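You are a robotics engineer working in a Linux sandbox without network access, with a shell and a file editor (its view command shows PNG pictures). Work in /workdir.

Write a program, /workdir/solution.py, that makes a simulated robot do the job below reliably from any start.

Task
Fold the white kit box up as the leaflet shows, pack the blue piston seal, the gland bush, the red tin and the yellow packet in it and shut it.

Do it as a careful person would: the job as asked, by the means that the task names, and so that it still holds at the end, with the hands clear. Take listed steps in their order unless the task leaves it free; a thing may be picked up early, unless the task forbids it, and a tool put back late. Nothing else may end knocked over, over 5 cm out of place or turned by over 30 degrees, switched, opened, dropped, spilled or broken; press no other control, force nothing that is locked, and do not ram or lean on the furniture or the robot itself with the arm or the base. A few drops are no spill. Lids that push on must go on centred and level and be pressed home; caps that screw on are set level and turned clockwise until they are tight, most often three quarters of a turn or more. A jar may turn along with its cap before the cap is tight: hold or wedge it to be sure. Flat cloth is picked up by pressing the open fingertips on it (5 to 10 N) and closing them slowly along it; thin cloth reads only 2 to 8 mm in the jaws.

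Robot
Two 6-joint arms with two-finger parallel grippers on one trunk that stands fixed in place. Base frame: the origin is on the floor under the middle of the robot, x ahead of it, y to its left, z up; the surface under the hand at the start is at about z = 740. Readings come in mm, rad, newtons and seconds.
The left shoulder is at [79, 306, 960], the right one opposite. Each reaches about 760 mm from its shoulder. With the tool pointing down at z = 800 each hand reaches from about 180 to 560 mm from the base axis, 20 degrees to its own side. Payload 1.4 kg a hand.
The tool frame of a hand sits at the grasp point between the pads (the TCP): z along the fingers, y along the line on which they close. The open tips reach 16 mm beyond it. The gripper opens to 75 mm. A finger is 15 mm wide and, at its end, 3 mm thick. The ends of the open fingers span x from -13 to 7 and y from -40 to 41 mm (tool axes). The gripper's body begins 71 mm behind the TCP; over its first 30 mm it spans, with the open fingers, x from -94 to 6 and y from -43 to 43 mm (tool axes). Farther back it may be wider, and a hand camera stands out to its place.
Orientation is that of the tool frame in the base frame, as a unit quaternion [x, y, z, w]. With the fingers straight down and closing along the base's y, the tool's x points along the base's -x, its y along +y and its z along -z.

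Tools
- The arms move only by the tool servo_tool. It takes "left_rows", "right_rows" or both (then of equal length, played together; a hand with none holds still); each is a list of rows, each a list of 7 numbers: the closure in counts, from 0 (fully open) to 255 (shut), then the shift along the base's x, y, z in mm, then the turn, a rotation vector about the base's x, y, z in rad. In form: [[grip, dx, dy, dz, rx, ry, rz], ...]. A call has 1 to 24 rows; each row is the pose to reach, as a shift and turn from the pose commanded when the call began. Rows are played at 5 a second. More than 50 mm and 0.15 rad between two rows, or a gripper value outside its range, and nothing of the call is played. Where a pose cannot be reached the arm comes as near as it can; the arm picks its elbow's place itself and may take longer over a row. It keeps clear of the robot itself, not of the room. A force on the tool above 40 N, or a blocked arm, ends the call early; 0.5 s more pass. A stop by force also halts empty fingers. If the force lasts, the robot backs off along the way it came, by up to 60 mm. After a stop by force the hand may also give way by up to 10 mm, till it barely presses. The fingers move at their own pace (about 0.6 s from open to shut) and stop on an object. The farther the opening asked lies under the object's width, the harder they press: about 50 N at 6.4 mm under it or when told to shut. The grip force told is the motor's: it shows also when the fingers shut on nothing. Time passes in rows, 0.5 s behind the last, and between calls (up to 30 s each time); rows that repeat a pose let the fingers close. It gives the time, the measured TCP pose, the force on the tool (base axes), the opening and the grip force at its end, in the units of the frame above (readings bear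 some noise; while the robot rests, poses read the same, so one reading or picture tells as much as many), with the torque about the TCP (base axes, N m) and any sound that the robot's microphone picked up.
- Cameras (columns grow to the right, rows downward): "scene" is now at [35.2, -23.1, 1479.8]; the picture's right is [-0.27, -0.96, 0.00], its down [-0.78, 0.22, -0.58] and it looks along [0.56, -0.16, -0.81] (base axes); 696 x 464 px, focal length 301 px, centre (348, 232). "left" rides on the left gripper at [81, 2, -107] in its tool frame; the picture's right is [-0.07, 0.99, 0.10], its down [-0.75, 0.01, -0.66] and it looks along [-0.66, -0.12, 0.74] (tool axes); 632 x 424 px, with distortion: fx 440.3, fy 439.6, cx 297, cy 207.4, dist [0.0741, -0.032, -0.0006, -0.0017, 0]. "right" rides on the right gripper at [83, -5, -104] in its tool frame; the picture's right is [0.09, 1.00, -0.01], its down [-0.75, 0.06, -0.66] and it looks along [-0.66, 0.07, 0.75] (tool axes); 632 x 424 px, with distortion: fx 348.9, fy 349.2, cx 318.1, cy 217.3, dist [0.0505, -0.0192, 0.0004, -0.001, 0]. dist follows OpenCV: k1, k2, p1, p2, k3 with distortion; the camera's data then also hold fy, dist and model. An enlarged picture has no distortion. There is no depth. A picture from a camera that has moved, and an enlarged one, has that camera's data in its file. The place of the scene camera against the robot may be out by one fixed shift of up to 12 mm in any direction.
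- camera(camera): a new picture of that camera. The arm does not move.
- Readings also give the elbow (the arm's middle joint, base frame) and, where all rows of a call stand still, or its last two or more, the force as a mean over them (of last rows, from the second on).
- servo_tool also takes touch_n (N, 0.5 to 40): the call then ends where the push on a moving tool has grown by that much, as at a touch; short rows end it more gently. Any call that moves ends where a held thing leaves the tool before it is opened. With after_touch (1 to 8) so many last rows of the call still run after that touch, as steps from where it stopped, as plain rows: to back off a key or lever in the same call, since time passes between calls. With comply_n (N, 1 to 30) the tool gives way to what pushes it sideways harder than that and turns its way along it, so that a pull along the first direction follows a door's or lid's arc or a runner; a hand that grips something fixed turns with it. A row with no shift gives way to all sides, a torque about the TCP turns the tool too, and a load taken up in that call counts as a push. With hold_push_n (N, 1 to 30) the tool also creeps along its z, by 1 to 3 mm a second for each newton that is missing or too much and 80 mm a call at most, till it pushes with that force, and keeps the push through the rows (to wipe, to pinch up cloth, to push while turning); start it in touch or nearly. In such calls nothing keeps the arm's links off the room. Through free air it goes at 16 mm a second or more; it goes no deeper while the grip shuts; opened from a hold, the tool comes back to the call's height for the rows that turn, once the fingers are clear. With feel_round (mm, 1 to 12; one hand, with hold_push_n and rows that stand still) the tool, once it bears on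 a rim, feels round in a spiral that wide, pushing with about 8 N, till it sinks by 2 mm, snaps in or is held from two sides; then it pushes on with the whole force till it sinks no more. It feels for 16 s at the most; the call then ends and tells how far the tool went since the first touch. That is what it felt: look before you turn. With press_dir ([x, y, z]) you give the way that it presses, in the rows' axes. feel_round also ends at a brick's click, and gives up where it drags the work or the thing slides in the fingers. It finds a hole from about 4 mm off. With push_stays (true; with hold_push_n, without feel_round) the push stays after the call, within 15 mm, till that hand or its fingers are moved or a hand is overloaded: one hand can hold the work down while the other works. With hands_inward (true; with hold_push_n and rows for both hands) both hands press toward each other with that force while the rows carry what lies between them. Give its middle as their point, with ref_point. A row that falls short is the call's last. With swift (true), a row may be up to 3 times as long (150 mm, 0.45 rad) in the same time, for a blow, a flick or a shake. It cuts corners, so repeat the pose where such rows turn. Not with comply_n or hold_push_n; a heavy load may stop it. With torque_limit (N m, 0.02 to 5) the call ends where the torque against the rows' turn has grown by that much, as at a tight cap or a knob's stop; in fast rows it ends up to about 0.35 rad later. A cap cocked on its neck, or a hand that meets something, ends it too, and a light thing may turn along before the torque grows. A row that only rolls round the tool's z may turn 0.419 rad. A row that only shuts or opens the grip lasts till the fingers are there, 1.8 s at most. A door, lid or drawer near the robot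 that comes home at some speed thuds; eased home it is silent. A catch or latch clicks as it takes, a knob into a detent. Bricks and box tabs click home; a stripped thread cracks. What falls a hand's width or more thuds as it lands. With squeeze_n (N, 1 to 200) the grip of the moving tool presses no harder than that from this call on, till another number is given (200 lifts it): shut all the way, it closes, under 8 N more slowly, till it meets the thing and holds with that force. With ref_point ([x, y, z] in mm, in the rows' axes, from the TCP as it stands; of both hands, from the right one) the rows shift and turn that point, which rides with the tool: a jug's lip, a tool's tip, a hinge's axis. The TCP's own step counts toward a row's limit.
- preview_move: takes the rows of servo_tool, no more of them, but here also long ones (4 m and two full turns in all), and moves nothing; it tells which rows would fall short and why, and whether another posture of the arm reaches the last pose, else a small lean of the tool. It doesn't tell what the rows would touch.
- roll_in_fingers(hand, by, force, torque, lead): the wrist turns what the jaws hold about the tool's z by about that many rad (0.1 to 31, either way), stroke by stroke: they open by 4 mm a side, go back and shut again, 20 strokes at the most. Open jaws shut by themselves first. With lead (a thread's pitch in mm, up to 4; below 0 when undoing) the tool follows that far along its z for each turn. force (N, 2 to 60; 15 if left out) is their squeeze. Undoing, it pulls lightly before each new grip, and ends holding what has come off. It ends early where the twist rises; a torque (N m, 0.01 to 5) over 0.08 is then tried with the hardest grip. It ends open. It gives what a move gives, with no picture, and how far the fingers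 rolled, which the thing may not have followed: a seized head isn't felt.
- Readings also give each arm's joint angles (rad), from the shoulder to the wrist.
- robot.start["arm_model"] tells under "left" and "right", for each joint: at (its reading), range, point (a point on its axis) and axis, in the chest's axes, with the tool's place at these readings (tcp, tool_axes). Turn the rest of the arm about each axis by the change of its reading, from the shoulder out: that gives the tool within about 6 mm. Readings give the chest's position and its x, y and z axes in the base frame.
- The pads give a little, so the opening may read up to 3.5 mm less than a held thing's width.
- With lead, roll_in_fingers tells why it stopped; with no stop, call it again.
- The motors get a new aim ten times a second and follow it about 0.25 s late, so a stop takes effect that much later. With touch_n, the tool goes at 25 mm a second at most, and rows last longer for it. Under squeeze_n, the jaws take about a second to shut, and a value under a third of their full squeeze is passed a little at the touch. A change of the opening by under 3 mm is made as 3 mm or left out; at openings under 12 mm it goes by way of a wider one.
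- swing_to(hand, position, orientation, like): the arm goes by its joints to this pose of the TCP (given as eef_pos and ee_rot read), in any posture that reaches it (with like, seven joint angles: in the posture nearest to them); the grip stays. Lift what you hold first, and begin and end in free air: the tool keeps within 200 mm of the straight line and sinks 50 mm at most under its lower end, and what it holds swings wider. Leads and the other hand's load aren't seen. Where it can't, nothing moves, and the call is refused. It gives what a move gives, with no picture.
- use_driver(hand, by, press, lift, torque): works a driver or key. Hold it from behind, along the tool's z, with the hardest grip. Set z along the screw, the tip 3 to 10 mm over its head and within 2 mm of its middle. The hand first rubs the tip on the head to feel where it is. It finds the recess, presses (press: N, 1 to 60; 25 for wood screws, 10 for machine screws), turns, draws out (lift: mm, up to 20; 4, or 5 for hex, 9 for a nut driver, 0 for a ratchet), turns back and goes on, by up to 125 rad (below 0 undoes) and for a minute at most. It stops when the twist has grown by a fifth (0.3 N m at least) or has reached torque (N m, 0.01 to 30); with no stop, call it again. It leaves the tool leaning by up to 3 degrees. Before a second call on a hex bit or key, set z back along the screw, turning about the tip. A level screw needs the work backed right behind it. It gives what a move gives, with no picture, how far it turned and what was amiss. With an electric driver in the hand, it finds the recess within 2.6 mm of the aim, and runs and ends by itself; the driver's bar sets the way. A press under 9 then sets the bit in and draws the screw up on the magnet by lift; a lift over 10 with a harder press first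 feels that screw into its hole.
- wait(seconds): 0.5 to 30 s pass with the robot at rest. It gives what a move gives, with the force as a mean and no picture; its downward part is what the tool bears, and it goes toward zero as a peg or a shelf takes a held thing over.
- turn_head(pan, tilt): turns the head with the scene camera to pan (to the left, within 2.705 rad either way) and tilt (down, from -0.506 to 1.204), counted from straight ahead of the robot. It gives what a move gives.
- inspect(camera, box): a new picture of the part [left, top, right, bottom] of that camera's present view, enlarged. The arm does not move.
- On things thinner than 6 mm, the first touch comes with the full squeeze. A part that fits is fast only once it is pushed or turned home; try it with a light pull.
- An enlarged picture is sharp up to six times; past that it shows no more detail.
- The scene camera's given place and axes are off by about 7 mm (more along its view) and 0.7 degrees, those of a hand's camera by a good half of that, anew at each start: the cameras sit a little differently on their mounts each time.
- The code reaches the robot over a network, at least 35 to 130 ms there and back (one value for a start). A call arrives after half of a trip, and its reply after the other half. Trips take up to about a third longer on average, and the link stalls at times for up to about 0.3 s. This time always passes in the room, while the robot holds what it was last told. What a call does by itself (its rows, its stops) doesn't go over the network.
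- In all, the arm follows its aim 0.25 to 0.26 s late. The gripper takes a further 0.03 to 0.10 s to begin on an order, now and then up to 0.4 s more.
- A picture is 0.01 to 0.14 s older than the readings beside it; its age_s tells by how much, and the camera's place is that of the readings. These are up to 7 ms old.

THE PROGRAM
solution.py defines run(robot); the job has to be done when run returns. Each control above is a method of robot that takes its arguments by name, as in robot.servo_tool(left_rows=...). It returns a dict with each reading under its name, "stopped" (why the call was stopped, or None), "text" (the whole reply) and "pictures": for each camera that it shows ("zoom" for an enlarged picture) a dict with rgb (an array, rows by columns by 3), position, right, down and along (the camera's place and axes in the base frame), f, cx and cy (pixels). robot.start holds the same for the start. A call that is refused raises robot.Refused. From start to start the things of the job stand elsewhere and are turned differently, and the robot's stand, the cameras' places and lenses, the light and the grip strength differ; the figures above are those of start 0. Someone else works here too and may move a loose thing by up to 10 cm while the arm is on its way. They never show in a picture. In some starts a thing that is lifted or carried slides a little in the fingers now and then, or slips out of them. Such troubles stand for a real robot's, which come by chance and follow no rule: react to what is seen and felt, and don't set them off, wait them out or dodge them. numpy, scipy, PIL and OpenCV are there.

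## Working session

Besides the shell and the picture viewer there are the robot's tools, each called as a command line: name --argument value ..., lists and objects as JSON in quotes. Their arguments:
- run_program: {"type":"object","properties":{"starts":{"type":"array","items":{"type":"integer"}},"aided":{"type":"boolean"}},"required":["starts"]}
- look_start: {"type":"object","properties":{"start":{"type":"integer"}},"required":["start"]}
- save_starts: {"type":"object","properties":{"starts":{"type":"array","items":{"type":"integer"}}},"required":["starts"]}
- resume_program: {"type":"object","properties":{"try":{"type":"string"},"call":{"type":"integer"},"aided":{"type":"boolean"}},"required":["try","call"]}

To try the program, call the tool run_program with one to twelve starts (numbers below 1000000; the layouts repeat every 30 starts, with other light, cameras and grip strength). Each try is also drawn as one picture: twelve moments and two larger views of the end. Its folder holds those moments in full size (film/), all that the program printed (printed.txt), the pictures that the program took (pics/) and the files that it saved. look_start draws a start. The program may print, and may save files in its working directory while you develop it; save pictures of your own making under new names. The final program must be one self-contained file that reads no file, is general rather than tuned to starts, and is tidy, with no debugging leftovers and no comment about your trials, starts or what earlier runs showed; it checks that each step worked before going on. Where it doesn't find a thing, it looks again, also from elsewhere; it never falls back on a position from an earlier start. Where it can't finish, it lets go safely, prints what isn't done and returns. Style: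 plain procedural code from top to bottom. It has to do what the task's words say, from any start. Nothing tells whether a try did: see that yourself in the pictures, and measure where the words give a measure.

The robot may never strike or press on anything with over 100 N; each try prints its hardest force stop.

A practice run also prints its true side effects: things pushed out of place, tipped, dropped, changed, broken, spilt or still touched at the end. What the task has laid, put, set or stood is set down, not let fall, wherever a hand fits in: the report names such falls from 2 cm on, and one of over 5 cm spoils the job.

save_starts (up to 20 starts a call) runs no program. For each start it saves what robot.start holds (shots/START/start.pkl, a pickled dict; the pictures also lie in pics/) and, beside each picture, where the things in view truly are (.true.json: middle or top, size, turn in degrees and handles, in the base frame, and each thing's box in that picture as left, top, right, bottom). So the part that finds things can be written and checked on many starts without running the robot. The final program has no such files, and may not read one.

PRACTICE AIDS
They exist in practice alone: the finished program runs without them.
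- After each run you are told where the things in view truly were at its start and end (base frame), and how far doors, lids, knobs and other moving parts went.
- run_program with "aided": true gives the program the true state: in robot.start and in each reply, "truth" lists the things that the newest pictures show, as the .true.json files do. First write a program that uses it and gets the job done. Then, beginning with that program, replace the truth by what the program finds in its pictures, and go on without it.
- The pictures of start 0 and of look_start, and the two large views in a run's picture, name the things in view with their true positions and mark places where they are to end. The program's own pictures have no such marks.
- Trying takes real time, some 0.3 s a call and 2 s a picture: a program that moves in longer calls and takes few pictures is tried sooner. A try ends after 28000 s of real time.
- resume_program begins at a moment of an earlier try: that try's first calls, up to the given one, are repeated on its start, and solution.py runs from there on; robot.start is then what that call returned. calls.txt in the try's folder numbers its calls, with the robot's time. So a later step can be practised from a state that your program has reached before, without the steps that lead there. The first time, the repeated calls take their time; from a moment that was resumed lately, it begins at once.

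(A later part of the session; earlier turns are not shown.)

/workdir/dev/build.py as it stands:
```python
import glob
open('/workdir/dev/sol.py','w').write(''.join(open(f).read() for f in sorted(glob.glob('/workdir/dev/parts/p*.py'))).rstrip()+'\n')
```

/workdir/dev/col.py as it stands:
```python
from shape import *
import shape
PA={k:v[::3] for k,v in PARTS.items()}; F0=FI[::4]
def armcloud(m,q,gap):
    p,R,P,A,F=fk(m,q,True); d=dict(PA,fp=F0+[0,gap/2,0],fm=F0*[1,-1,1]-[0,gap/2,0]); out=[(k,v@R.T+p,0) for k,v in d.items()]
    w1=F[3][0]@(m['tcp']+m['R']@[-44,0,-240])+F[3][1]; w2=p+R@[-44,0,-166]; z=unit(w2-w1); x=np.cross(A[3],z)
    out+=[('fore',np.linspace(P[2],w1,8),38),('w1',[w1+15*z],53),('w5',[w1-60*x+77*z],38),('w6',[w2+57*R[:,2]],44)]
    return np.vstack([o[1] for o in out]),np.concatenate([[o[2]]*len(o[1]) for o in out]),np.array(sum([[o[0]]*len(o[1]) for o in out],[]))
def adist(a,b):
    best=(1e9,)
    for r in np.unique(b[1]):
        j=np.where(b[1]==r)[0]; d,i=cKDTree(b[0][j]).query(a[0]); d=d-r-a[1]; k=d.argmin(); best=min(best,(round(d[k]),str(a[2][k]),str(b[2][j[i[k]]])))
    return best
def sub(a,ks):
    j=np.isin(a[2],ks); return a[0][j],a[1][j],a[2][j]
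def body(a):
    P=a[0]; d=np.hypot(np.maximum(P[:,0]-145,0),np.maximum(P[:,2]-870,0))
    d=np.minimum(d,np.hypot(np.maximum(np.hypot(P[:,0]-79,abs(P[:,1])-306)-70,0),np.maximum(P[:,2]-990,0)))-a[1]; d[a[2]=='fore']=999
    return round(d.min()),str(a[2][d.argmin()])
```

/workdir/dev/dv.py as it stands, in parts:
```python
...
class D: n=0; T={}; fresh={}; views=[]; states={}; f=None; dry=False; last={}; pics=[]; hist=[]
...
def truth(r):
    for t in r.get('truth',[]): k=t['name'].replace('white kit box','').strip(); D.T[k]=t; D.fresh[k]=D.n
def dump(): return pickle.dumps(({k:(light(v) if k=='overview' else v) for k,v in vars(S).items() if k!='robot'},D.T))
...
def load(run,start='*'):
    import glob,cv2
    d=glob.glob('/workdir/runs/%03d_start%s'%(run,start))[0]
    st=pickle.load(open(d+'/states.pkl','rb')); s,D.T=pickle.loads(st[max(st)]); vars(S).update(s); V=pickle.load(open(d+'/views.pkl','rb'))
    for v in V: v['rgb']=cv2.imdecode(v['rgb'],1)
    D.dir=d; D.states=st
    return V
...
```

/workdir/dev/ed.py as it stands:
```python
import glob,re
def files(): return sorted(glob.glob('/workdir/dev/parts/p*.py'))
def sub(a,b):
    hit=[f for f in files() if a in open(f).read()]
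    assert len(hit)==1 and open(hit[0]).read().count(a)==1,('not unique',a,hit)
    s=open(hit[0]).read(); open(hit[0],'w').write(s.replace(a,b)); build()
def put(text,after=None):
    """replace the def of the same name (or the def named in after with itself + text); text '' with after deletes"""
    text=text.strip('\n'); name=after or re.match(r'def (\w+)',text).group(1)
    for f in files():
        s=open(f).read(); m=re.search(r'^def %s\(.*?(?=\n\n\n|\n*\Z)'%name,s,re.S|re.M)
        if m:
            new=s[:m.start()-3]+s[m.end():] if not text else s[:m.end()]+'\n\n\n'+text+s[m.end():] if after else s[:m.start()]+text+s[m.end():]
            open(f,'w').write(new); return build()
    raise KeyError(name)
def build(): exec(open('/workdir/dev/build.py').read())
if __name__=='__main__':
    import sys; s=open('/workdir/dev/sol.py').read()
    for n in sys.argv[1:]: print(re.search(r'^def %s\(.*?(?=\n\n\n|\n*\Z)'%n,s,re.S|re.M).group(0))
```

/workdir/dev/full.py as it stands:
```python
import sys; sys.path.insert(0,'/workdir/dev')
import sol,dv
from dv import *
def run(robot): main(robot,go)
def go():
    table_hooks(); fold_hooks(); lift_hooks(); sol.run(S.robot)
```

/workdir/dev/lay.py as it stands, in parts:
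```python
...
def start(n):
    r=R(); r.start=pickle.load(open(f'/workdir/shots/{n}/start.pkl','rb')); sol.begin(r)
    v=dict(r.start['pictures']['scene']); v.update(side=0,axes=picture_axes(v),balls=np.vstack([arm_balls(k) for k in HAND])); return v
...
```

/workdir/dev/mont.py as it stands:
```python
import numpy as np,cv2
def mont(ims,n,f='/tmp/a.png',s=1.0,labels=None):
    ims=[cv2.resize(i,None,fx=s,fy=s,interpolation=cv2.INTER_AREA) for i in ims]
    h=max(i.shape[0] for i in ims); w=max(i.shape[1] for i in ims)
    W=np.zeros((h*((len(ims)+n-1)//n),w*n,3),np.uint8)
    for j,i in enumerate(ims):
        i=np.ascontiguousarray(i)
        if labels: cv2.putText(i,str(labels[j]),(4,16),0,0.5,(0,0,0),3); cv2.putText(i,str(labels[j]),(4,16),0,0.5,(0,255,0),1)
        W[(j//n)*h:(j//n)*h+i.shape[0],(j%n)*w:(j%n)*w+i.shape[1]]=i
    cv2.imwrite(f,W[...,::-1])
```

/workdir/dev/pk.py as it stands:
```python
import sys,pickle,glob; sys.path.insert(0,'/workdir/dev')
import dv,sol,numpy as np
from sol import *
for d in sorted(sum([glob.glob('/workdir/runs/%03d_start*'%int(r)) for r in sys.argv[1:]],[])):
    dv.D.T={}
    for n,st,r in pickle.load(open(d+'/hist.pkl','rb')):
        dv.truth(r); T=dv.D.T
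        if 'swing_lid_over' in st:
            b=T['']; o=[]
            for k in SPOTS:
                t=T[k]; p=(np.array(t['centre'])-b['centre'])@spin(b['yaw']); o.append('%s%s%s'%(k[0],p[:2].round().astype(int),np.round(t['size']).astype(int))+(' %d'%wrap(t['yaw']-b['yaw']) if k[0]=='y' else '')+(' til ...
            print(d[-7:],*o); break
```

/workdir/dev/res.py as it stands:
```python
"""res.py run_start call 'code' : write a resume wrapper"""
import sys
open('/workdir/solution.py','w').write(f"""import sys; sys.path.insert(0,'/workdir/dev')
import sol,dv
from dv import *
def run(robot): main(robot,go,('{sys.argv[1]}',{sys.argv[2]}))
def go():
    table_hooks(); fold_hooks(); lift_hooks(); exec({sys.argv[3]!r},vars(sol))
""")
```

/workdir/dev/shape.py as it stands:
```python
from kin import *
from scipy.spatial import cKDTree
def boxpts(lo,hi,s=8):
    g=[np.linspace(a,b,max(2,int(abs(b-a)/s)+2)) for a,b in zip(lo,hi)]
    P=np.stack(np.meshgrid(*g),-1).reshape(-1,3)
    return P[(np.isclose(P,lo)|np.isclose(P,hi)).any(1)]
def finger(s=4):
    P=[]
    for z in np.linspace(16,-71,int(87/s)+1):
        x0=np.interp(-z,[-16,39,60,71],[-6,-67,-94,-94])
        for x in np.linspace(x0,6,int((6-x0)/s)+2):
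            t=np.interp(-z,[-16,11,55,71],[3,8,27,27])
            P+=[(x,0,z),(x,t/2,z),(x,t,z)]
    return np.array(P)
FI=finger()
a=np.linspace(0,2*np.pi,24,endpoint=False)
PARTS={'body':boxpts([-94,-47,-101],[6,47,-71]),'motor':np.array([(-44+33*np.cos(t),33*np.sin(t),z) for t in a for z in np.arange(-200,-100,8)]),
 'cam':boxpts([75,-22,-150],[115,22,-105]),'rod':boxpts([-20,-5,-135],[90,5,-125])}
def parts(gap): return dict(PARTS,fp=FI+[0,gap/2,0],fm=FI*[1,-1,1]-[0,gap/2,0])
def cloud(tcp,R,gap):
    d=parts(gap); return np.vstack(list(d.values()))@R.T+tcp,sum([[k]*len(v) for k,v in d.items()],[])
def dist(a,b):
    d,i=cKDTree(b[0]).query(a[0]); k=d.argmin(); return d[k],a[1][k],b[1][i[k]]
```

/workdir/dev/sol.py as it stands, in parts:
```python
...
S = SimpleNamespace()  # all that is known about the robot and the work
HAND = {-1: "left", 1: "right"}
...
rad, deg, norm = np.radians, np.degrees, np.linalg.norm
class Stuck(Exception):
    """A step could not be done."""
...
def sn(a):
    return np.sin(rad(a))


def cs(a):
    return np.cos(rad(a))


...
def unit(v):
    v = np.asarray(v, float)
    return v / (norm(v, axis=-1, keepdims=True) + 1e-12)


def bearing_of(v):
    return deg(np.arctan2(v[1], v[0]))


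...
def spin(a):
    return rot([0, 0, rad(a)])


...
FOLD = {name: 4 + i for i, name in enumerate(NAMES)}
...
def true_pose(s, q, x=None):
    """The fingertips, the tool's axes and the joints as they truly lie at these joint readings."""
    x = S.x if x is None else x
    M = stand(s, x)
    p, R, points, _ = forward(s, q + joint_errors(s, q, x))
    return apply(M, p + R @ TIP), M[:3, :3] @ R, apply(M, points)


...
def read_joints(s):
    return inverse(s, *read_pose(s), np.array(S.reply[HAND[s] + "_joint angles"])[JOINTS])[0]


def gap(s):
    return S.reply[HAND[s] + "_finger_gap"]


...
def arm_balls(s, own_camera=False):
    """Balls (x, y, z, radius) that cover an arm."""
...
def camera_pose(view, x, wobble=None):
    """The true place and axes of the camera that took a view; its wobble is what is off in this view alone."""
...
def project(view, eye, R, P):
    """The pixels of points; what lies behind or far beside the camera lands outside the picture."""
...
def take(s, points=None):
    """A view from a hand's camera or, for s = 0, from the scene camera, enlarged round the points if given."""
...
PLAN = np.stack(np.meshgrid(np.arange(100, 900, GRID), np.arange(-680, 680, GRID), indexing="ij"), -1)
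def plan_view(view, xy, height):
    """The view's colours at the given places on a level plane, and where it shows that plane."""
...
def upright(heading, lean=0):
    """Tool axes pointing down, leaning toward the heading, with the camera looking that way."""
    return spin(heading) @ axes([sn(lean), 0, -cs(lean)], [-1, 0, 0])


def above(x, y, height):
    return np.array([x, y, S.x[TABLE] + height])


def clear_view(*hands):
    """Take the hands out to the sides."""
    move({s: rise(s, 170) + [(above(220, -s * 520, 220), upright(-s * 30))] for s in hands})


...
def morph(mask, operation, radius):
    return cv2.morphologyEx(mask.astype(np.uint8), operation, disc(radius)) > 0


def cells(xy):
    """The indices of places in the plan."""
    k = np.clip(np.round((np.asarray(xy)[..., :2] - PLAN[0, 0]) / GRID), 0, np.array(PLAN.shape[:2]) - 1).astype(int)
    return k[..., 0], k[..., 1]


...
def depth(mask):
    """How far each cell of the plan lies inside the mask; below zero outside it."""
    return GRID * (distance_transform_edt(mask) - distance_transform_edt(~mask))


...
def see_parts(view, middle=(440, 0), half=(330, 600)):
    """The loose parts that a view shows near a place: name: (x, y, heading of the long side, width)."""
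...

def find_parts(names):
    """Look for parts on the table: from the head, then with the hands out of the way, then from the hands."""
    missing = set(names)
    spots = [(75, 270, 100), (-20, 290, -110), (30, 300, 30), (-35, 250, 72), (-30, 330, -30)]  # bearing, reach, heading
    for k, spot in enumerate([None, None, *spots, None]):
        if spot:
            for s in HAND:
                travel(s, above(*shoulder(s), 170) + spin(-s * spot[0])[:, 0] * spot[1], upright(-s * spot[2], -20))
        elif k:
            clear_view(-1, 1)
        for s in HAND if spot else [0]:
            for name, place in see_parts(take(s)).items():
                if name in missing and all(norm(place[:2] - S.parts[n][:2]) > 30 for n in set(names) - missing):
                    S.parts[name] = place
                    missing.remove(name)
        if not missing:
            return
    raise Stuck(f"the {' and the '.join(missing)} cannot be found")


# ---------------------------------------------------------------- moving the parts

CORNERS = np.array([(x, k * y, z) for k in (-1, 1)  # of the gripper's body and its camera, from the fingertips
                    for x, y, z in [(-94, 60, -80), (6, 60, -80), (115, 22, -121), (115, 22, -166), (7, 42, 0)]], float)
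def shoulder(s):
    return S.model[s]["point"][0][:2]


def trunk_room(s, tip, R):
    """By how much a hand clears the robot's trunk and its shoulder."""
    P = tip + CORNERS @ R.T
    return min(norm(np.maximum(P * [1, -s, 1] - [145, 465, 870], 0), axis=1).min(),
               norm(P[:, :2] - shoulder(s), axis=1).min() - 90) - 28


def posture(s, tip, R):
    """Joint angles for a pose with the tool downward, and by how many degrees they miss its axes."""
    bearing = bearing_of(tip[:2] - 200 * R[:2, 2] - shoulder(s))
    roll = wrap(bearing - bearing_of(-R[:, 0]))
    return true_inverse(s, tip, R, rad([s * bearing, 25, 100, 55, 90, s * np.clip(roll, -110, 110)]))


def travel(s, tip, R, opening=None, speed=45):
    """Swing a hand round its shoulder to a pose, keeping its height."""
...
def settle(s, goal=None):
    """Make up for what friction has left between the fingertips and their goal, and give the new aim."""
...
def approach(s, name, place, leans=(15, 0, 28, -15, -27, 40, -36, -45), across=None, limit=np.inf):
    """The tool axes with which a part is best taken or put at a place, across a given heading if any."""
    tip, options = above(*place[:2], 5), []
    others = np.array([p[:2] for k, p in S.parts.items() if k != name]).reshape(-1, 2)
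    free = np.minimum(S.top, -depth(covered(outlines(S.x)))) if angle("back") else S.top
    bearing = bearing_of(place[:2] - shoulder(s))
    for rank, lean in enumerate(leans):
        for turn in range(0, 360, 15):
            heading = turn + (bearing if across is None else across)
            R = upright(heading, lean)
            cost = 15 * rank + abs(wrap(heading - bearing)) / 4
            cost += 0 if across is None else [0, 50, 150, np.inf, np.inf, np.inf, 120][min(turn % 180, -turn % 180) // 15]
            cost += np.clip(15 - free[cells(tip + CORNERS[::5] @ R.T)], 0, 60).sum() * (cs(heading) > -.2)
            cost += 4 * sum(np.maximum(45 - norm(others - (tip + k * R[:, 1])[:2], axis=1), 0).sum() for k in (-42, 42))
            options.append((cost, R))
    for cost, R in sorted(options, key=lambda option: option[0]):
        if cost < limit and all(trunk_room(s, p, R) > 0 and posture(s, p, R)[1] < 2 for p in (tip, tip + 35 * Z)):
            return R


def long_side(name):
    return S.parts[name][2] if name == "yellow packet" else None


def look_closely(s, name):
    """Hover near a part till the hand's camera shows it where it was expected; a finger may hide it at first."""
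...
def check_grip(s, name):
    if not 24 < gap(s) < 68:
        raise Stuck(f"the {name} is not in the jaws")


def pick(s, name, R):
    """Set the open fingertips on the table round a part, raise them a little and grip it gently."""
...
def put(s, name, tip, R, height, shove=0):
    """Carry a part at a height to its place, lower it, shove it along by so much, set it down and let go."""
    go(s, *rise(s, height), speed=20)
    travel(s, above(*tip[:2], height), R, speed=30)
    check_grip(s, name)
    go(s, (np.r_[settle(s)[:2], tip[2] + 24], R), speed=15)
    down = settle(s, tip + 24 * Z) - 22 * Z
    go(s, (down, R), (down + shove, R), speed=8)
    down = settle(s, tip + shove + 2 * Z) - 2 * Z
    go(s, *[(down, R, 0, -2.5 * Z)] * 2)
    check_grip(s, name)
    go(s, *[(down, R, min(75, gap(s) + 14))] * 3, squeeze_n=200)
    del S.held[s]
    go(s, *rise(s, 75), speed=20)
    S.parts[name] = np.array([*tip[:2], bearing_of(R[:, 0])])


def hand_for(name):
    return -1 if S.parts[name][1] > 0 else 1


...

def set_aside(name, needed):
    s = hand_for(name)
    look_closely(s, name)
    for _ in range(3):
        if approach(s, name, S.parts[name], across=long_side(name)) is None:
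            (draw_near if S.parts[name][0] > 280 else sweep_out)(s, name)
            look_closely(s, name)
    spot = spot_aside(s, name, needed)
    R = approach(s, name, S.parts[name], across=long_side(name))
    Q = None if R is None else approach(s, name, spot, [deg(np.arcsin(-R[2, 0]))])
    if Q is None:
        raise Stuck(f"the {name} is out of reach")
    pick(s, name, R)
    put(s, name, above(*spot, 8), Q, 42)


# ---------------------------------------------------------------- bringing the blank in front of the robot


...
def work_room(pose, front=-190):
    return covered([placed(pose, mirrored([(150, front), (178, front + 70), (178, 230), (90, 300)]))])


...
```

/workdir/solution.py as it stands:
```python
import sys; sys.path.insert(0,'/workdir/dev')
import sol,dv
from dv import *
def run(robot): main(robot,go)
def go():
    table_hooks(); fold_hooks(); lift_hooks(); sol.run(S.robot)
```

resume_program --try "092_start74" --call 919 --aided true

```text
start 74: the program ran to its end; ended at 963 s after 53 calls; force stops 0; side effects: none; picture: runs/093_start74/film.png
truly, at the start (base frame, mm): white kit box middle [331.0, 111.0, 741.0], turned -123.0 degrees; blue piston seal middle [339.0, -203.0, 749.0], turned 74.0 degrees; white kit box inside top [332.0, 110.0, 743.0], turned -123.0 degrees; gland bush middle [321.0, 300.0, 749.0], turned 29.0 degrees; red tin middle [272.0, -127.0, 749.0], turned 7.0 degrees; yellow packet middle [195.0, 356.0, 750.0], turned -120.0 degrees; white kit box right side middle [271.0, 19.0, 741.0], turned to 0.0 degrees (shut 90.0, open 0.0); white kit box right back ear middle [352.0, -33.0, 741.0], turned to 0.0 degrees (shut 90.0, open 0.0); white kit box left front ear middle [306.0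, 256.0, 741.0], turned to -0.0 degrees (shut 90.0, open 0.0); white kit box left side middle [390.0, 203.0, 741.0], turned to 0.0 degrees (shut 90.0, open 0.0); white kit box right front ear middle [188.0, 73.0, 741.0], turned to -0.0 degrees (shut 90.0, open 0.0); white kit box back wall middle [412.0, 58.0, 742.0], turned to 0.0 degrees (shut 90.0, open 0.0); white kit box right lid wing middle [437.0, -76.0, 741.0], turned to 0.0 degrees (shut 90.0, open 0.0); white kit box left back ear middle [470.0, 150.0, 741.0], turned to 0.0 degrees (shut 90.0, open 0.0); white kit box front wall middle [249.0, 164.0, 741.0], turned to 0.0 degrees (shut 90.0, open 0.0); white kit box wall top middle [228.0, 178.0, 741.0], turned to 0.0 degrees (shut 90.0, open 0.0)
truly, at the end (base frame, mm): white kit box middle [351.0, -104.0, 741.0], turned -90.0 degrees; blue piston seal middle [380.0, -142.0, 752.0], turned 55.0 degrees; white kit box inside top [352.0, -104.0, 743.0], turned -90.0 degrees; gland bush middle [391.0, -68.0, 752.0], turned -17.0 degrees; red tin middle [332.0, -139.0, 752.0], turned -108.0 degrees; yellow packet middle [195.0, 356.0, 750.0], turned -120.0 degrees; leaflet middle [595.0, 466.0, 873.0], turned -88.0 degrees; white kit box right side middle [350.0, -191.0, 764.0], turned to 90.0 degrees (shut 90.0, open 0.0)
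truly, parts that move: white kit box right side turns from 90 (shut) to 0 (open) degrees: 0 at the start, 0 to 160.9 on the way, 90 at the end; white kit box right back ear turns from 90 (shut) to 0 (open) degrees: 0 at the start, -78.5 to 172 on the way, 89.9 at the end; white kit box left front ear turns from 90 (shut) to 0 (open) degrees: -0 at the start, -76.7 to 172 on the way, 89.6 at the end; white kit box left side turns from 90 (shut) to 0 (open) degrees: 0 at the start, 0 to 160.4 on the way, 91.4 at the end; white kit box right front ear turns from 90 (shut) to 0 (open) degrees: -0 at the start, -78.5 to 172 on the way, 89.6 at the end; white kit box back wall turns from 90 (shut) to 0 (open) degrees: 0 at the start, -1.1 to 86.7 on the way, 35 at the end; white kit box right lid wing turns from 90 (shut) to 0 (open) degrees: 0 at the start, 0 to 172 on the way, 94.1 at the end; white kit box left back ear turns from 90 (shut) to 0 (open) degrees: 0 at the start, -76.6 to 172 on the way, 89.5 at the end
```

```bash
cd /workdir && cp dev/full.py solution.py; cut -c1-170 runs/093_start74/log.txt
```

```text
STUCK the yellow packet cannot be found ['<module>', 'find_parts']
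972 end real57 t963 [351, -104, -90, 0] L91 R90 LF90 RF90 LB90 RB90 F89 T84 I95 B35 LW95 RW94 Fl62
```

```bash
cd /workdir && python3 - <<'E'
import sys; sys.path.insert(0,'dev')
from mont import mont
import dv,sol,numpy as np,cv2
from sol import *
V=dv.load(93,'74'); K=[]
for v in V:
    if v['side']==-1:
        eye,R=camera_pose(v,S.x); print(v['n'],eye.round(),project(v,eye,R,np.array([[190,356,755.]])).round(),{k[0]:p.round(1).tolist() for k,p in see_parts(v,(200,316),(140,140)).items()})
v=[v for v in V if v['side']==-1][3]
xy=np.stack(np.meshgrid(np.arange(90,330,.7),np.arange(230,480,.7),indexing='ij'),-1); rgb,sh=plan_view(v,xy,9)
mont([v['rgb'],(rgb*(.5+.5*sh[...,None])).astype(np.uint8)],2,s=.7); print(S.top[cells([190,356])])
E
```

```text
928 [ 127.  518. 1055.] [[ 309. -249.]] {}
942 [ 358.  235. 1054.] [[ 91. -15.]] {'g': [175.4, 337.9, 160.6, 37.8, 0.7, 0.1, 31.1, 0.8, 4.4]}
952 [ 277.  438. 1054.] [[ 318. -132.]] {}
958 [ 239.  120. 1056.] [[467. 304.]] {}
968 [ 311.  168. 1050.] [[ 594. -423.]] {}
20.0
```

View /tmp/a.png

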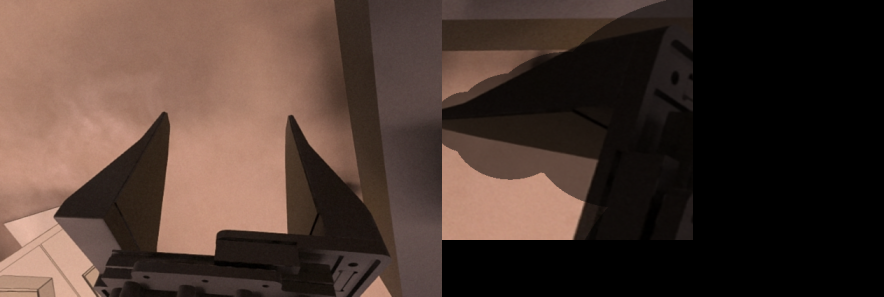

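```bash
cd /workdir && cat > /tmp/cov.py <<'E'
import sys,glob,pickle; sys.path.insert(0,'dev')
import dv,sol,numpy as np,cv2
from sol import *
from col import armcloud,body
import dr
F=[(pickle.load(open(f,'rb'))['pictures']) for f in glob.glob('shots/*/start.pkl')[:30]]
print('f',min(min(p['left']['f'],p['right']['f']) for p in F),max(max(p['left']['f'],p['right']['f']) for p in F))
V=dv.load(93,'74'); v0=[v for v in V if v['side']==-1][0]; print(v0['f'])
S.x[25:]=0; s=-1
xy=np.stack(np.meshgrid(np.arange(100,700,10.),np.arange(-100,760,10.),indexing='ij'),-1)
zone=(xy[...,0]>=160)&(xy[...,0]<=240)&(xy[...,1]>=0)&(xy[...,1]<=680)
def cover(b,r,h,H=170,lean=-20):
    tip=above(*shoulder(s),H)+spin(b)[:,0]*r; R=upright(h,lean); q,l=posture(s,tip,R)
    if l>1 or trunk_room(s,tip,R)<5: return None
    sol.read_joints=lambda k:q if k==s else S.arm[k]['q']
    v=dict(v0,q=q,balls=arm_balls(s,True)); sh=plan_view(v,xy,9)[1]
    return morph(sh,cv2.MORPH_ERODE,4)
old=[(75,270,100),(-20,290,-110),(30,300,30),(-30,330,-30)]
for p in old:
    c=cover(*p); print(p,None if c is None else ((c&zone).sum(),xy[c&zone][:,1].min(initial=999),xy[c&zone][:,1].max(initial=0)))
C={}
for b in range(-60,90,15):
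  for r in (220,260,300):
    for h in range(-135,150,15):
        c=cover(b,r,h)
        if c is not None: C[b,r,h]=c
left=zone.copy(); print(zone.sum())
for _ in range(6):
    k=max(C,key=lambda k:(C[k]&left).sum()); y=xy[C[k]&zone][:,1]; left&=~C[k]; print(k,y.min(),y.max(),left.sum())
E
python3 /tmp/cov.py
```

```text
f 341.5 446.8
350.4
(75, 270, 100) (np.int64(43), np.float64(530.0), np.float64(610.0))
(-20, 290, -110) (np.int64(53), np.float64(40.0), np.float64(300.0))
(30, 300, 30) None
(-30, 330, -30) None
621
(45, 220, -15) 160.0 620.0 384
(60, 260, 0) 270.0 680.0 243
(0, 220, -30) 0.0 310.0 126
(45, 260, 15) 320.0 680.0 77
(-60, 300, -30) 0.0 170.0 33
(30, 220, -15) 140.0 540.0 16
```

```bash
cd /workdir && sed -i "s/^S.x\[25:\]=0; s=-1/S.x[25:]=0; s=-1; v0['f']=v0['fy']=445/; s/if l>1 or/if l>6 or/; s/for r in (220,260,300)/for r in (180,200,220,260,300)/" /tmp/cov.py && python3 /tmp/cov.py; python3 - <<'E'
import json,glob
P=[]
for n in range(30):
    for f in glob.glob(f'/workdir/shots/{n}/pics/*scene*.true.json')+glob.glob(f'/workdir/shots/{n}/*scene*.true.json'):
        T=json.load(open(f)); T=T if isinstance(T,list) else list(T.values())[0]
        for t in T:
            if isinstance(t,dict) and t['name'] in('yellow packet','red tin','gland bush','blue piston seal') and (t['centre'][0]<245 or abs(t['centre'][1])>480): P.append((n,t['name'][0],[round(x) for x in t['centre'][:2]]))
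print(P)
E
```

```text
f 341.5 446.8
350.4
(75, 270, 100) (np.int64(15), np.float64(560.0), np.float64(610.0))
(-20, 290, -110) (np.int64(23), np.float64(40.0), np.float64(270.0))
(30, 300, 30) (np.int64(0), np.float64(999.0), np.float64(0.0))
(-30, 330, -30) None
621
(-30, 180, -90) 30.0 220.0 520
(60, 220, 0) 290.0 620.0 421
(60, 260, 90) 510.0 680.0 337
(45, 220, -75) 270.0 470.0 266
(-60, 220, 0) 0.0 240.0 211
(-15, 200, -90) 70.0 260.0 176Traceback (most recent call last):
  File "<stdin>", line 6, in <module>
TypeError: 'float' object is not iterable
```

```bash
cd /workdir && python3 - <<'E'
import json,glob
P=[]
for n in range(30):
    for f in glob.glob(f'/workdir/shots/{n}/pics/*scene*.true.json')+glob.glob(f'/workdir/shots/{n}/*scene*.true.json'):
        T=json.load(open(f)); T=T if isinstance(T,list) else [v for v in T.values() if isinstance(v,list) and v and isinstance(v[0],dict)][0]
        N=[t for t in T if t['name'] in('yellow packet','red tin','gland bush','blue piston seal')]
        if len(N)<4: print(n,len(N),end='; ')
        for t in N:
            if (t['centre'][0]<245 or abs(t['centre'][1])>480): P.append((n,t['name'][0],*[round(x) for x in t['centre'][:2]]))
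print(P)
E
cat >> /tmp/cov.py <<'E'
for ps in ([(75,270,100),(60,220,0),(45,220,-75),(0,220,-30),(-30,200,-90),(-30,330,-30)],):
    A=np.zeros(xy.shape[:2],int)
    for p in ps:
        c=cover(*p); print(p,c is not None,end=' ')
        if c is not None: A+=c
    print(); [print(int(xy[i,0,0]),''.join(map(str,A[i,10::2]))) for i in range(6,24,2)]
E
sed -i 's/^for b in range(-60,90,15):/for b in []:/; s/^for _ in range(6):/for _ in []:/' /tmp/cov.py; python3 /tmp/cov.py | tail -10
```

```text
[(6, 'b', 187, 499), (14, 'y', 195, 356), (23, 'b', 240, 243), (25, 'g', 211, -367), (25, 'r', 239, 223), (27, 'y', 238, -103)]
(75, 270, 100) True (60, 220, 0) True (45, 220, -75) True (0, 220, -30) True (-30, 200, -90) True (-30, 330, -30) False 
160 00000000000000001111012111111221000000
180 00000000001000011100001211001001000000
200 01100012221000011000111211001000000000
220 01111122211100000111111211000000000000
240 01100011111001111111111210000000000000
260 00000000001001210000000020000100000000
280 00000000000001111000000010000110000000
300 00000000000001111110000010000111000000
320 00000000000011100000000110000000100000
```

```bash
cd /workdir && python3 - <<'E'
s=open('/tmp/cov.py').read().split('old=[')[0].replace('MORPH_ERODE,4','MORPH_ERODE,3').replace('>=160','>=175').replace('if l>6','if l>2').replace('trunk_room(s,tip,R)<5','trunk_room(s,tip,R)<15')
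s+='''
C={}
for b in range(-60,90,15):
  for r in (200,240,280):
    for h in range(-120,121,15):
      for H,lean in [(170,-20),(230,-10),(230,-20),(280,0),(280,-10)]:
        c=cover(b,r,h,H,lean)
        if c is not None: C[b,r,h,H,lean]=c
pickle.dump(C,open('/tmp/C.pkl','wb'))
for HL in [(170,-20),(230,-10),(230,-20),(280,0),(280,-10)]:
  left=zone.copy(); o=[]
  for _ in range(5):
    ks=[k for k in C if k[3:]==HL]
    if not ks: break
    k=max(ks,key=lambda k:(C[k]&left).sum()); y=xy[C[k]&zone][:,1]; left&=~C[k]; o.append('%s %d-%d %d'%(k[:3],y.min(initial=999),y.max(initial=0),left.sum()))
  print(HL,zone.sum(),*o,sep=' | ')
'''
open('/tmp/cov2.py','w').write(s)
E
time python3 /tmp/cov2.py | tail -5
```

```text
(170, -20) | 483 | (45, 200, 0) 240-590 304 | (-30, 200, -90) 10-220 171 | (60, 280, 0) 340-680 88 | (-45, 200, 0) 0-310 51 | (60, 240, 75) 470-680 17
(230, -10) | 483 | (60, 200, 0) 220-660 221 | (15, 240, -105) 20-380 76 | (15, 200, 105) 350-680 29 | (-15, 240, -105) 0-250 3 | (-60, 200, 0) 0-310 0
(230, -20) | 483 | (60, 240, 0) 260-680 274 | (-15, 200, -105) 0-290 114 | (30, 200, 105) 360-650 42 | (-45, 200, 15) 0-370 11 | (75, 240, -45) 330-660 4
(280, 0) | 483
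(280, -10) | 483 | (15, 240, -105) 0-370 223 | (15, 240, 120) 320-680 27 | (75, 240, -30) 390-680 3 | (30, 280, -90) 30-420 0 | (-60, 240, 45) 60-210 0
real	0m13.903s
user	0m13.720s
sys	0m0.101s
```

```bash
cd /workdir/dev && python3 - <<'E'
from ed import *
put('''
def find_parts(names):
    """Look for parts on the table: from the head, then with the hands out of the way, then from the hands."""
    missing = set(names)
    lookouts = [(60, 220, 0), (15, 240, -105), (-15, 240, -105), (-30, 300, -20), (15, 230, 110), (30, 280, 30)]
    for k, lookout in enumerate([None, None, *lookouts, None]):
        if lookout:
            bearing, reach, heading = lookout
            for s in HAND:
                travel(s, above(*shoulder(s), 230) + spin(-s * bearing)[:, 0] * reach, upright(-s * heading, -10), 75)
        elif k:
            clear_view(-1, 1)
        for s in HAND if lookout else [0]:
            for name, place in see_parts(take(s)).items():
                if name in missing and all(norm(place[:2] - S.parts[n][:2]) > 30 for n in set(names) - missing):
                    S.parts[name] = place
                    missing.remove(name)
        if not missing:
            return
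    raise Stuck(f"the {' and the '.join(missing)} cannot be found")
''')
sub('> 174:','> 178:')
E
cd .. && python3 dev/res.py 092_start74 919 'p=S.parts["yellow packet"]; attempt(find_parts,["yellow packet","red tin"]); print(S.parts["yellow packet"]); S.parts["yellow packet"]=p; pack("yellow packet"); shut_box(-1)'
```

```text
(no output)
```

resume_program --try "092_start74" --call 919 --aided true

```text
start 74: the program ran to its end; ended at 1131 s after 248 calls; force stops 0; side effects: none; picture: runs/094_start74/film.png
truly, at the start (base frame, mm): white kit box middle [331.0, 111.0, 741.0], turned -123.0 degrees; blue piston seal middle [339.0, -203.0, 749.0], turned 74.0 degrees; white kit box inside top [332.0, 110.0, 743.0], turned -123.0 degrees; gland bush middle [321.0, 300.0, 749.0], turned 29.0 degrees; red tin middle [272.0, -127.0, 749.0], turned 7.0 degrees; yellow packet middle [195.0, 356.0, 750.0], turned -120.0 degrees; white kit box right side middle [271.0, 19.0, 741.0], turned to 0.0 degrees (shut 90.0, open 0.0); white kit box right back ear middle [352.0, -33.0, 741.0], turned to 0.0 degrees (shut 90.0, open 0.0); white kit box left front ear middle [306.0, 256.0, 741.0], turned to -0.0 degrees (shut 90.0, open 0.0); white kit box left side middle [390.0, 203.0, 741.0], turned to 0.0 degrees (shut 90.0, open 0.0); white kit box right front ear middle [188.0, 73.0, 741.0], turned to -0.0 degrees (shut 90.0, open 0.0); white kit box back wall middle [412.0, 58.0, 742.0], turned to 0.0 degrees (shut 90.0, open 0.0); white kit box right lid wing middle [437.0, -76.0, 741.0], turned to 0.0 degrees (shut 90.0, open 0.0); white kit box left back ear middle [470.0, 150.0, 741.0], turned to 0.0 degrees (shut 90.0, open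 0.0); white kit box front wall middle [249.0, 164.0, 741.0], turned to 0.0 degrees (shut 90.0, open 0.0); white kit box wall top middle [228.0, 178.0, 741.0], turned to 0.0 degrees (shut 90.0, open 0.0)
truly, at the end (base frame, mm): white kit box middle [337.0, -97.0, 741.0], turned -90.0 degrees; white kit box inside top [339.0, -97.0, 743.0], turned -90.0 degrees; white kit box left side middle [338.0, -11.0, 764.0], turned to 91.4 degrees (shut 90.0, open 0.0); white kit box left lid wing middle [343.0, -16.0, 766.0], turned to 93.9 degrees (shut 90.0, open 0.0); white kit box right side middle [336.0, -184.0, 764.0], turned to 90.0 degrees (shut 90.0, open 0.0); white kit box right lid wing middle [342.0, -178.0, 766.0], turned to 93.4 degrees (shut 90.0, open 0.0); white kit box left front ear middle [267.0, -39.0, 763.0], turned to 89.6 degrees (shut 90.0, open 0.0); white kit box right front ear middle [266.0, -155.0, 764.0], turned to 89.6 degrees (shut 90.0, open 0.0); white kit box lid middle [344.0, -97.0, 783.0], turned to 95.3 degrees (shut 90.0, open 0.0); white kit box wall top middle [266.0, -97.0, 787.0], turned to 88.5 degrees (shut 90.0, open 0.0); white kit box lid flap middle [274.0, -97.0, 762.0], turned to 84.3 degrees (shut 90.0, open 0.0); white kit box inner wall middle [270.0, -97.0, 765.0], turned to 90.6 degrees (shut 90.0, open 0.0); white kit box front wall middle [263.0, -97.0, 764.0], turned to 89.3 degrees (shut 90.0, open 0.0); white kit box back wall middle [412.0, -98.0, 764.0], turned to 87.4 degrees (shut 90.0, open 0.0)
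truly, parts that move: white kit box right side turns from 90 (shut) to 0 (open) degrees: 0 at the start, 0 to 90 on the way, 90 at the end; white kit box right back ear turns from 90 (shut) to 0 (open) degrees: 0 at the start, 0 to 90.1 on the way, 89.4 at the end; white kit box left front ear turns from 90 (shut) to 0 (open) degrees: -0 at the start, -0 to 89.6 on the way, 89.6 at the end; white kit box left side turns from 90 (shut) to 0 (open) degrees: 0 at the start, 0 to 91.4 on the way, 91.4 at the end; white kit box right front ear turns from 90 (shut) to 0 (open) degrees: -0 at the start, -0 to 89.6 on the way, 89.6 at the end; white kit box back wall turns from 90 (shut) to 0 (open) degrees: 0 at the start, 0 to 90.5 on the way, 87.4 at the end; white kit box right lid wing turns from 90 (shut) to 0 (open) degrees: 0 at the start, 0 to 94.1 on the way, 93.4 at the end; white kit box left back ear turns from 90 (shut) to 0 (open) degrees: 0 at the start, 0 to 90 on the way, 89.5 at the end
```

```bash
cd /workdir && cp dev/full.py solution.py; cut -c1-170 runs/094_start74/log.txt; python3 dev/pk.py 94; python3 - <<'E'
import sys; sys.path.insert(0,'dev')
import dv,sol,numpy as np,cv2
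from sol import *
V=dv.load(94,'74'); K=[]
for v in V[:15]:
    if v['side']==-1: print(v['n'],{k[0]:p[[0,1,-1]].round(1).tolist() for k,p in see_parts(v).items()},end=' ')
E
```

```text
939 place [430.   0. -96.] [('y', [-11.0, -2.0], 2.0), ('r', [1.0, -2.0], 1.4)]
PRINT [184.  354.1  60.5  37.8   0.7   0.2  51.    1.    2. ]
965 close y [-16.4  38.5] [61.7, 37.38, 0.7, 0.22, 49.78, 0.98, 2.17]
970 close y [-0.1 -0.1] [60.95, 37.36, 0.69, 0.24, 49.9, 0.98, 2.17]
988 close y [-41.5 -29.7] [68.46, 37.02, 0.67, 0.47, 49.72, 0.97, 3.45]
1004 close y [-39.  -37.5] [78.23, 37.41, 0.62, 0.21, 48.39, 0.98, 2.21]
1018 pick t997 [351, -104, -90, 0] L91 R90 LF90 RF90 LB90 RB90 F89 T84 I95 B35 LW95 RW94 Fl62 | l e[ 0 -3 -1] F[0 1 1] g62
NOTE 1022 the left forearm leant on something, up to 5 N
STOP 1026 stopped in row 1 (left hand): the held thing left the tool; the commanded pose is now the measured one
STOP 1028 stopped in row 1 (left hand): the held thing left the tool; the commanded pose is now the measured one
NOTE 1034 the left forearm leant on something, up to 5 N
PRINT carry_in: the yellow packet is not in the jaws
1056 look t1026 0.81 [-5.1  0.8 -0.1]
1058 place [430.   0. -96.] [('y', [-7.0, 1.0], 1.8)]
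1063 close y [-1.9  1.1] [95.19, 36.88, 0.66, 0.18, 48.55, 0.97, 2.15]
1079 pick t1047 [351, -104, -90, 0]  | l e[ 2 -5 -3] F[0 0 1] g44
1086 look t1054 0.88 [-5.1  0.8 -0.1]
1106 put [326.9 -66.1 179.9] [336. -67. 179.]
1112 look t1070 0.82 [-5.2  0.8 -0. ] B33/35
1162 shut_lid t1126 [337, -97, -90, 0] T88 I91 B87 Lid95 Fl84 | l e[-1  4  2] F[ 1  0 -1] g65
1167 end real288 t1130 [337, -97, -90, 0] 
start74 b[37 30][49 49 18] g[-36  40][47 47 18] r[ 35 -18][47 47 18] y[-37 -15][62 45 19] -90 tilt4
928 {} 938 {'y': [184.0, 354.1, 2.0]} 953 {} 958 {'y': [185.0, 355.7, 2.2]} 965 {'g': [135.6, 223.8, 4.4], 'y': [184.0, 354.5, 2.2]} 970 {'y': [183.7, 354.7, 2.1]} 983 {'y': [193.1, 306.5, 1.9]} 988 {'y': [192.3, 304.7, 3.5]} 999 {'y': [204.5, 249.2, 2.4], 'g': [212.5, 401.2, 4.5]} 1004 {'y': [203.4, 247.2, 2.2]} 
```

```bash
cd /workdir && python3 - <<'E'
import sys,pickle; sys.path.insert(0,'dev')
import dv,sol,numpy as np,cv2
from sol import *
V=dv.load(94,'74')
for n,st,r in pickle.load(open(dv.D.dir+'/hist.pkl','rb')):
    dv.truth(r)
    if 1016<=n<=1036:
        S.reply=r; tip,R,P=true_pose(-1,read_joints(-1)); t=dv.D.T['yellow packet']
        print(n,[x for x in st if x not in('go','move')][-1],(tip-S.x[3]*Z).round(),'h%.0f lean%.0f'%(bearing_of(-R[:,0]),deg(np.arcsin(-R[2,0]))),(P[2:5]-S.x[3]*Z).round().astype(int).tolist(),'g%.0f'%gap(-1),np.round(t['centre']))
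print(dv.D.T['leaflet'])
E
```

```text
1016 settle [202. 248.  11.] h-11 lean-37 [[268, 237, 411], [386, 207, 190], [374, 212, 107]] g75 [213. 250. 750.]
1018 pick [203. 247.  13.] h-11 lean-36 [[266, 237, 414], [385, 207, 194], [374, 211, 111]] g62 [214. 248. 752.]
1020 put [203. 248.  39.] h-11 lean-36 [[248, 242, 430], [385, 207, 221], [374, 211, 138]] g62 [215. 248. 778.]
1022 travel [359. 328.  41.] h5 lean-35 [[322, 320, 348], [542, 345, 226], [531, 345, 143]] g62 [372. 326. 781.]
1024 settle [356. 329.  42.] h5 lean-36 [[322, 321, 348], [540, 346, 224], [529, 346, 141]] g62 [369. 326. 780.]
1026 put [355. 329.  33.] h5 lean-36 [[324, 321, 344], [539, 346, 215], [528, 346, 132]] g51 [368. 326. 750.]
1028 put [355. 328.  34.] h5 lean-36 [[324, 321, 345], [539, 346, 216], [528, 346, 133]] g30 [368. 326. 750.]
1030 put [352. 329.  32.] h5 lean-36 [[324, 321, 344], [538, 346, 212], [526, 346, 129]] g12 [368. 326. 750.]
1032 settle [357. 328.  33.] h5 lean-36 [[326, 321, 341], [543, 346, 215], [531, 345, 132]] g0 [368. 326. 750.]
1034 put [361. 328.  26.] h5 lean-36 [[328, 320, 335], [545, 345, 209], [534, 344, 126]] g0 [368. 326. 750.]
1036 settle [346. 328.  25.] h5 lean-39 [[328, 321, 335], [539, 346, 199], [524, 345, 116]] g0 [353. 325. 750.]
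{'name': 'leaflet', 'centre': [631.0, 477.0, 873.0], 'size': [420.0, 193.0, 265.0], 'yaw': -81.0, 'tilt': 0, 'foot_top_z': [740.0, 1005.0]}
```

```bash
cd /workdir/dev && python3 - <<'E'
from ed import *
put('''
def spot_aside(s, name, needed, lean):
    """A bare spot for a part: within easy reach, well inside the table and outside the room that the box needs."""
    way = PLAN - shoulder(s)
    wrist = PLAN + (100 + 290 * max(0, -sn(lean))) * unit(way)
    lack = [2 * (50 - S.top), (80 - S.top) / 2, depth(needed) + 45, abs(norm(way, axis=2) - 335) - 85,
            270 - PLAN[..., 0], (10 - S.top[cells(wrist)]) / 8, 120 + s * PLAN[..., 1]]
    lack += [95 - norm(PLAN - p[:2], axis=2) for k, p in S.parts.items() if k != name]
    detour = norm(PLAN - S.parts[name][:2], axis=2) + norm(PLAN - [360, -s * 330], axis=2)
    return PLAN.reshape(-1, 2)[(20 * np.maximum(lack, 0).sum(0) + detour).argmin()]
''')
put('''
def set_aside(name, needed):
    s = hand_for(name)
    for _ in range(5):
        look_closely(s, name)
        R = approach(s, name, S.parts[name], across=long_side(name))
        if R is not None:
            lean = deg(np.arcsin(-R[2, 0]))
            spot = spot_aside(s, name, needed, lean)
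            Q = approach(s, name, spot, [lean])
            if Q is None:
                break
            pick(s, name, R)
            put(s, name, above(*spot, 8), Q, 42)
            return
        (draw_near if S.parts[name][0] > 280 else sweep_out)(s, name)
    raise Stuck(f"the {name} is out of reach")
''')
sub('''    down = settle(s, tip + 24 * Z) - 22 * Z
''','''    down = settle(s, tip + 24 * Z) - 22 * Z
    check_grip(s, name)
''')
sub('''            cost += np.clip(15 - free[cells(tip + CORNERS[::5] @ R.T)], 0, 60).sum() * (cs(heading) > -.2)
''','''            foremost = tip + (CORNERS[::5] - 190 * Z * (lean < 0)) @ R.T
            cost += np.clip(15 - free[cells(foremost)], 0, 60).sum() * (cs(heading) > -.2)
''')
E
cd ..; python3 - <<'E'
import sys,pickle; sys.path.insert(0,'dev')
import dv,sol,numpy as np,cv2
from sol import *
V=dv.load(94,'74'); n='yellow packet'; S.parts[n]=np.array([203,247,78.]); S.x[FOLD['back']]=33; S.x[FOLD['lid']]=0
for lean in(-45,-36,-27,0):
    p=spot_aside(-1,n,work_room(S.x),lean); Q=approach(-1,n,p,[lean]); print(p,None if Q is None else (round(bearing_of(-Q[:,0])),(p-290*Q[:2,2]).round()))
E
cat dev/parts/p6.py
```

```text
[312 260] (-39, array([471., 131.]))
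[308 252] (-26, array([461., 177.]))
[308 256] (-25, array([427., 200.]))
[356 328] (5, array([356., 328.]))


# ---------------------------------------------------------------- folding the lid


def lid_frame(back, lid=0, wing=0, flap=0, s=1, tipped=0):
    """The motion, in the box frame, of the lid, a wing or the flap; the box may be tipped up on its front edge."""
    return about([0, -75, 0], [tipped, 0, 0]) @ about([0, 74, CARD], [back, 0, 0]) \
        @ about([0, 119.1, CARD], [lid, 0, 0]) @ about([s * 82.1, 0, CARD], [0, -s * wing, 0]) \
        @ about([0, 257.6, CARD], [flap, 0, 0])


def from_side(s, M, x, y, slant, opening, off=0, push=0, dip=0):
    """A waypoint with the jaws round a panel (moved by M) from its side."""
    R = M[:3, :3] @ rot(rad([0, -s * dip, 0])) @ axes([-s * cs(slant), -sn(slant), 0], [0, -1, 0])
    return at(*apply(M, [s * x, y, CARD + off])), spin(S.x[2]) @ R, opening, push * along(*M[:3, 2])


def tip_box(s):
    """Take the box by its front wall, tip it up on that edge and draw it back till the lid is in reach."""
    def pose(tipped, up=0):
        M = about([0, -75, 0], [tipped, 0, 0])
        return at(*apply(M, [s * 45, -70.5, 18])) + up * Z, spin(S.x[2]) @ M[:3, :3] @ axes([-s * .35, 0, -1], [s, 0, 0])

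    go(s, (*pose(0, 55), 30), pose(0), speed=20)
    go(s, *[(*pose(0), 0)] * 6, squeeze_n=20)
    lifted = pose(15, 6)
    S.x[:3] = S.lid_place
    go(s, lifted, pose(15, 6), pose(15), (*pose(15), 0, -3 * Z), speed=20)


def raise_lid(s):
    """Get a finger under the tipped box's wing, then lift the lid while the other hand pins the floor."""
    path = [from_side(s, lid_frame(-3, tipped=15), x, 195, -10, 50, 5, dip=20) for x in (150, 125, 92)]
    go(s, *rise(s, 110), (path[0][0] + 60 * Z, *path[0][1:]), *path, speed=25)
    go(s, from_side(s, lid_frame(0, tipped=15), 92, 195, -10, 20, 8, dip=15))
    tip, R = aim(-s)
    go(-s, *[(tip, R, 35)] * 3, (tip + 70 * Z, R), squeeze_n=200)
    hold(-s, -s * 32, -15, 20, 30, 13, 70)
    go(s, *[from_side(s, lid_frame(back), 92, 195, slant, 20, 8, push, dip) for back, slant, push, dip in [
        (32, 10, 2.5, 16), (50, 20, 2.5, 10), (70, 25, 2, 4), (92, 28, 1.5, 0), (92, 28, 1.5, 0)]], speed=12)


def take_lid(s):
    """Get open jaws round a wing of the lid, which already stands up."""
    pin(-s, -s * 32, -15, 20, out=30, ahead=13, turn=70)
    M = lid_frame(angle("back"), wing=angle(("wing", s)), s=s)
    path = [from_side(s, M, x, 195, 10, 50, dip=20) for x in (160, 130, 100)]
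    go(s, *rise(s, 150), *path, speed=25)


def twist_wings(s):
    """Grip both wings and bend them up against each other."""
    def pose(k, back, wing, opening=0, x=100):
        return from_side(k, lid_frame(back, wing=wing, s=k), x, 195, 20, opening)

    go(s, from_side(s, lid_frame(62), 100, 195, 20, 20, 5), *[pose(s, 62, 0)] * 3, speed=15)
    M = lid_frame(62, wing=angle(("wing", -s)), s=-s)
    path = [from_side(-s, M, x, 195, slant, 50, dip=dip) for x, slant, dip in [(160, 10, 22), (125, 14, 16), (100, 20, 0)]]
    go(-s, *rise(-s, 80), (at(-s * 170, 40, 130), path[0][1], 50), *path, *[pose(-s, 62, 0)] * 3, speed=25)
    move({k: [pose(k, 62 - wing / 8, wing) for wing in (15, 30, 45, 55)] for k in HAND})
    for bent in (s, -s):
        for steps in (np.linspace(0, 1, 6), np.linspace(1, 0, 6)):
            move({k: [pose(k, 55, 55 + u * (69 if k == bent else -24)) for u in steps] for k in HAND})
    move({k: [pose(k, 52, 58), *[pose(k, 52, 58, 25)] * 2, pose(k, 52, 58, 25, 150)] for k in HAND})


def twist_flap(s):
    pin(-s, -s * 32, -15, 20, out=30, ahead=13, turn=70)
    path = [from_side(s, lid_frame(angle("back")), x, 278, 0, 60, dip=25) for x in (140, 100, 45)]
    go(s, (at(s * 160, 100, 190), path[0][1], 60), *path, speed=25)
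    go(s, *[from_side(s, lid_frame(back), x, 278, slant, 24, 8, push, dip) for back, x, slant, push, dip in [
        (60, 45, 10, .5, 18), (75, 42, 25, .8, 8), (88, 40, 40, .8, 0), (90, 38, 48, .8, 0)]], speed=15)
    go(s, *[from_side(s, lid_frame(90), 38, 277, 48, 0)] * 3)
    go(s, *[from_side(s, lid_frame(90 - 42 * u, flap=125 * u), 38, 277, 48, 0) for u in np.linspace(0, 1, 9)])
    go(s, *[from_side(s, lid_frame(50, flap=flap), 38, y, 48, opening) for flap, y, opening in [
        (100, 277, 0), (75, 277, 0), (75, 277, 25), (75, 277, 25), (75, 325, 25)]])
    go(s, (aim(s)[0] + along(s * 120, -30, 0), aim(s)[1]), (at(s * 200, 60, 170), tool([-s * .5, 0, -1])))


def on_lid(s, back, off=2):
    return at(*apply(lid_frame(back), [s * 20, 180, CARD + off])), tool([-s * sn(28), sn(16), -cs(28)]), 0


def lay_lid(s):
    """Press the lid down on the table; the tray rocks up behind it."""
    back = angle("back")
    go(s, *rise(s, 150), (at(s * 100, 60, 170), *on_lid(s, 0)[1:]), on_lid(s, back, 70), on_lid(s, back, 25),
       *[on_lid(s, b) for b in np.linspace(back + 3, 0, 5)], (*on_lid(s, 0), -15 * Z), speed=15, ramp=5)
    S.x[ROCK] = back


def let_lid_up(s):
    back = angle("back")
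    go(s, *[on_lid(s, b) for b in np.linspace(0, back + 3, 5)], on_lid(s, back, 70),
       (at(s * 160, 100, 170), on_lid(s, 0)[1]), speed=15, ramp=5)


def fold_wing(s):
    R = tool([-s * sn(32), sn(20), -cs(32)])
    go(s, *rise(s, 150), (at(s * 160, 160, 150), R, 0), *[(at(s * x, 200, z), R) for x, z in [(145, 30), (140, 16), (125, 16), (108, 16)]])
    crank(s, 82.1, 200, 26, 42, R, 15)
    go(s, (at(s * 160, 160, 120), R), (at(s * 170, 90, 110), tool([-s * .2, 0, -1], [s * .5, -1, 0]), 75))


def set_tray_down(s):
    def pose(rock, z=4):
        return at(*apply(about([0, 74, 0], [-rock, 0, 0]), [s * 20, 15, z])), R, 0

    R, rock = tool([-s * sn(20), 0, -cs(20)], [s * sn(30), -cs(30), 0]), S.x[ROCK]
    go(s, *rise(s, 150), (pose(rock)[0] + 110 * Z, R, 0), pose(rock, 20), speed=25)
    go(s, *[pose(a) for a in np.linspace(rock, 0, 5)], (*pose(0), -8 * Z), speed=6)
```

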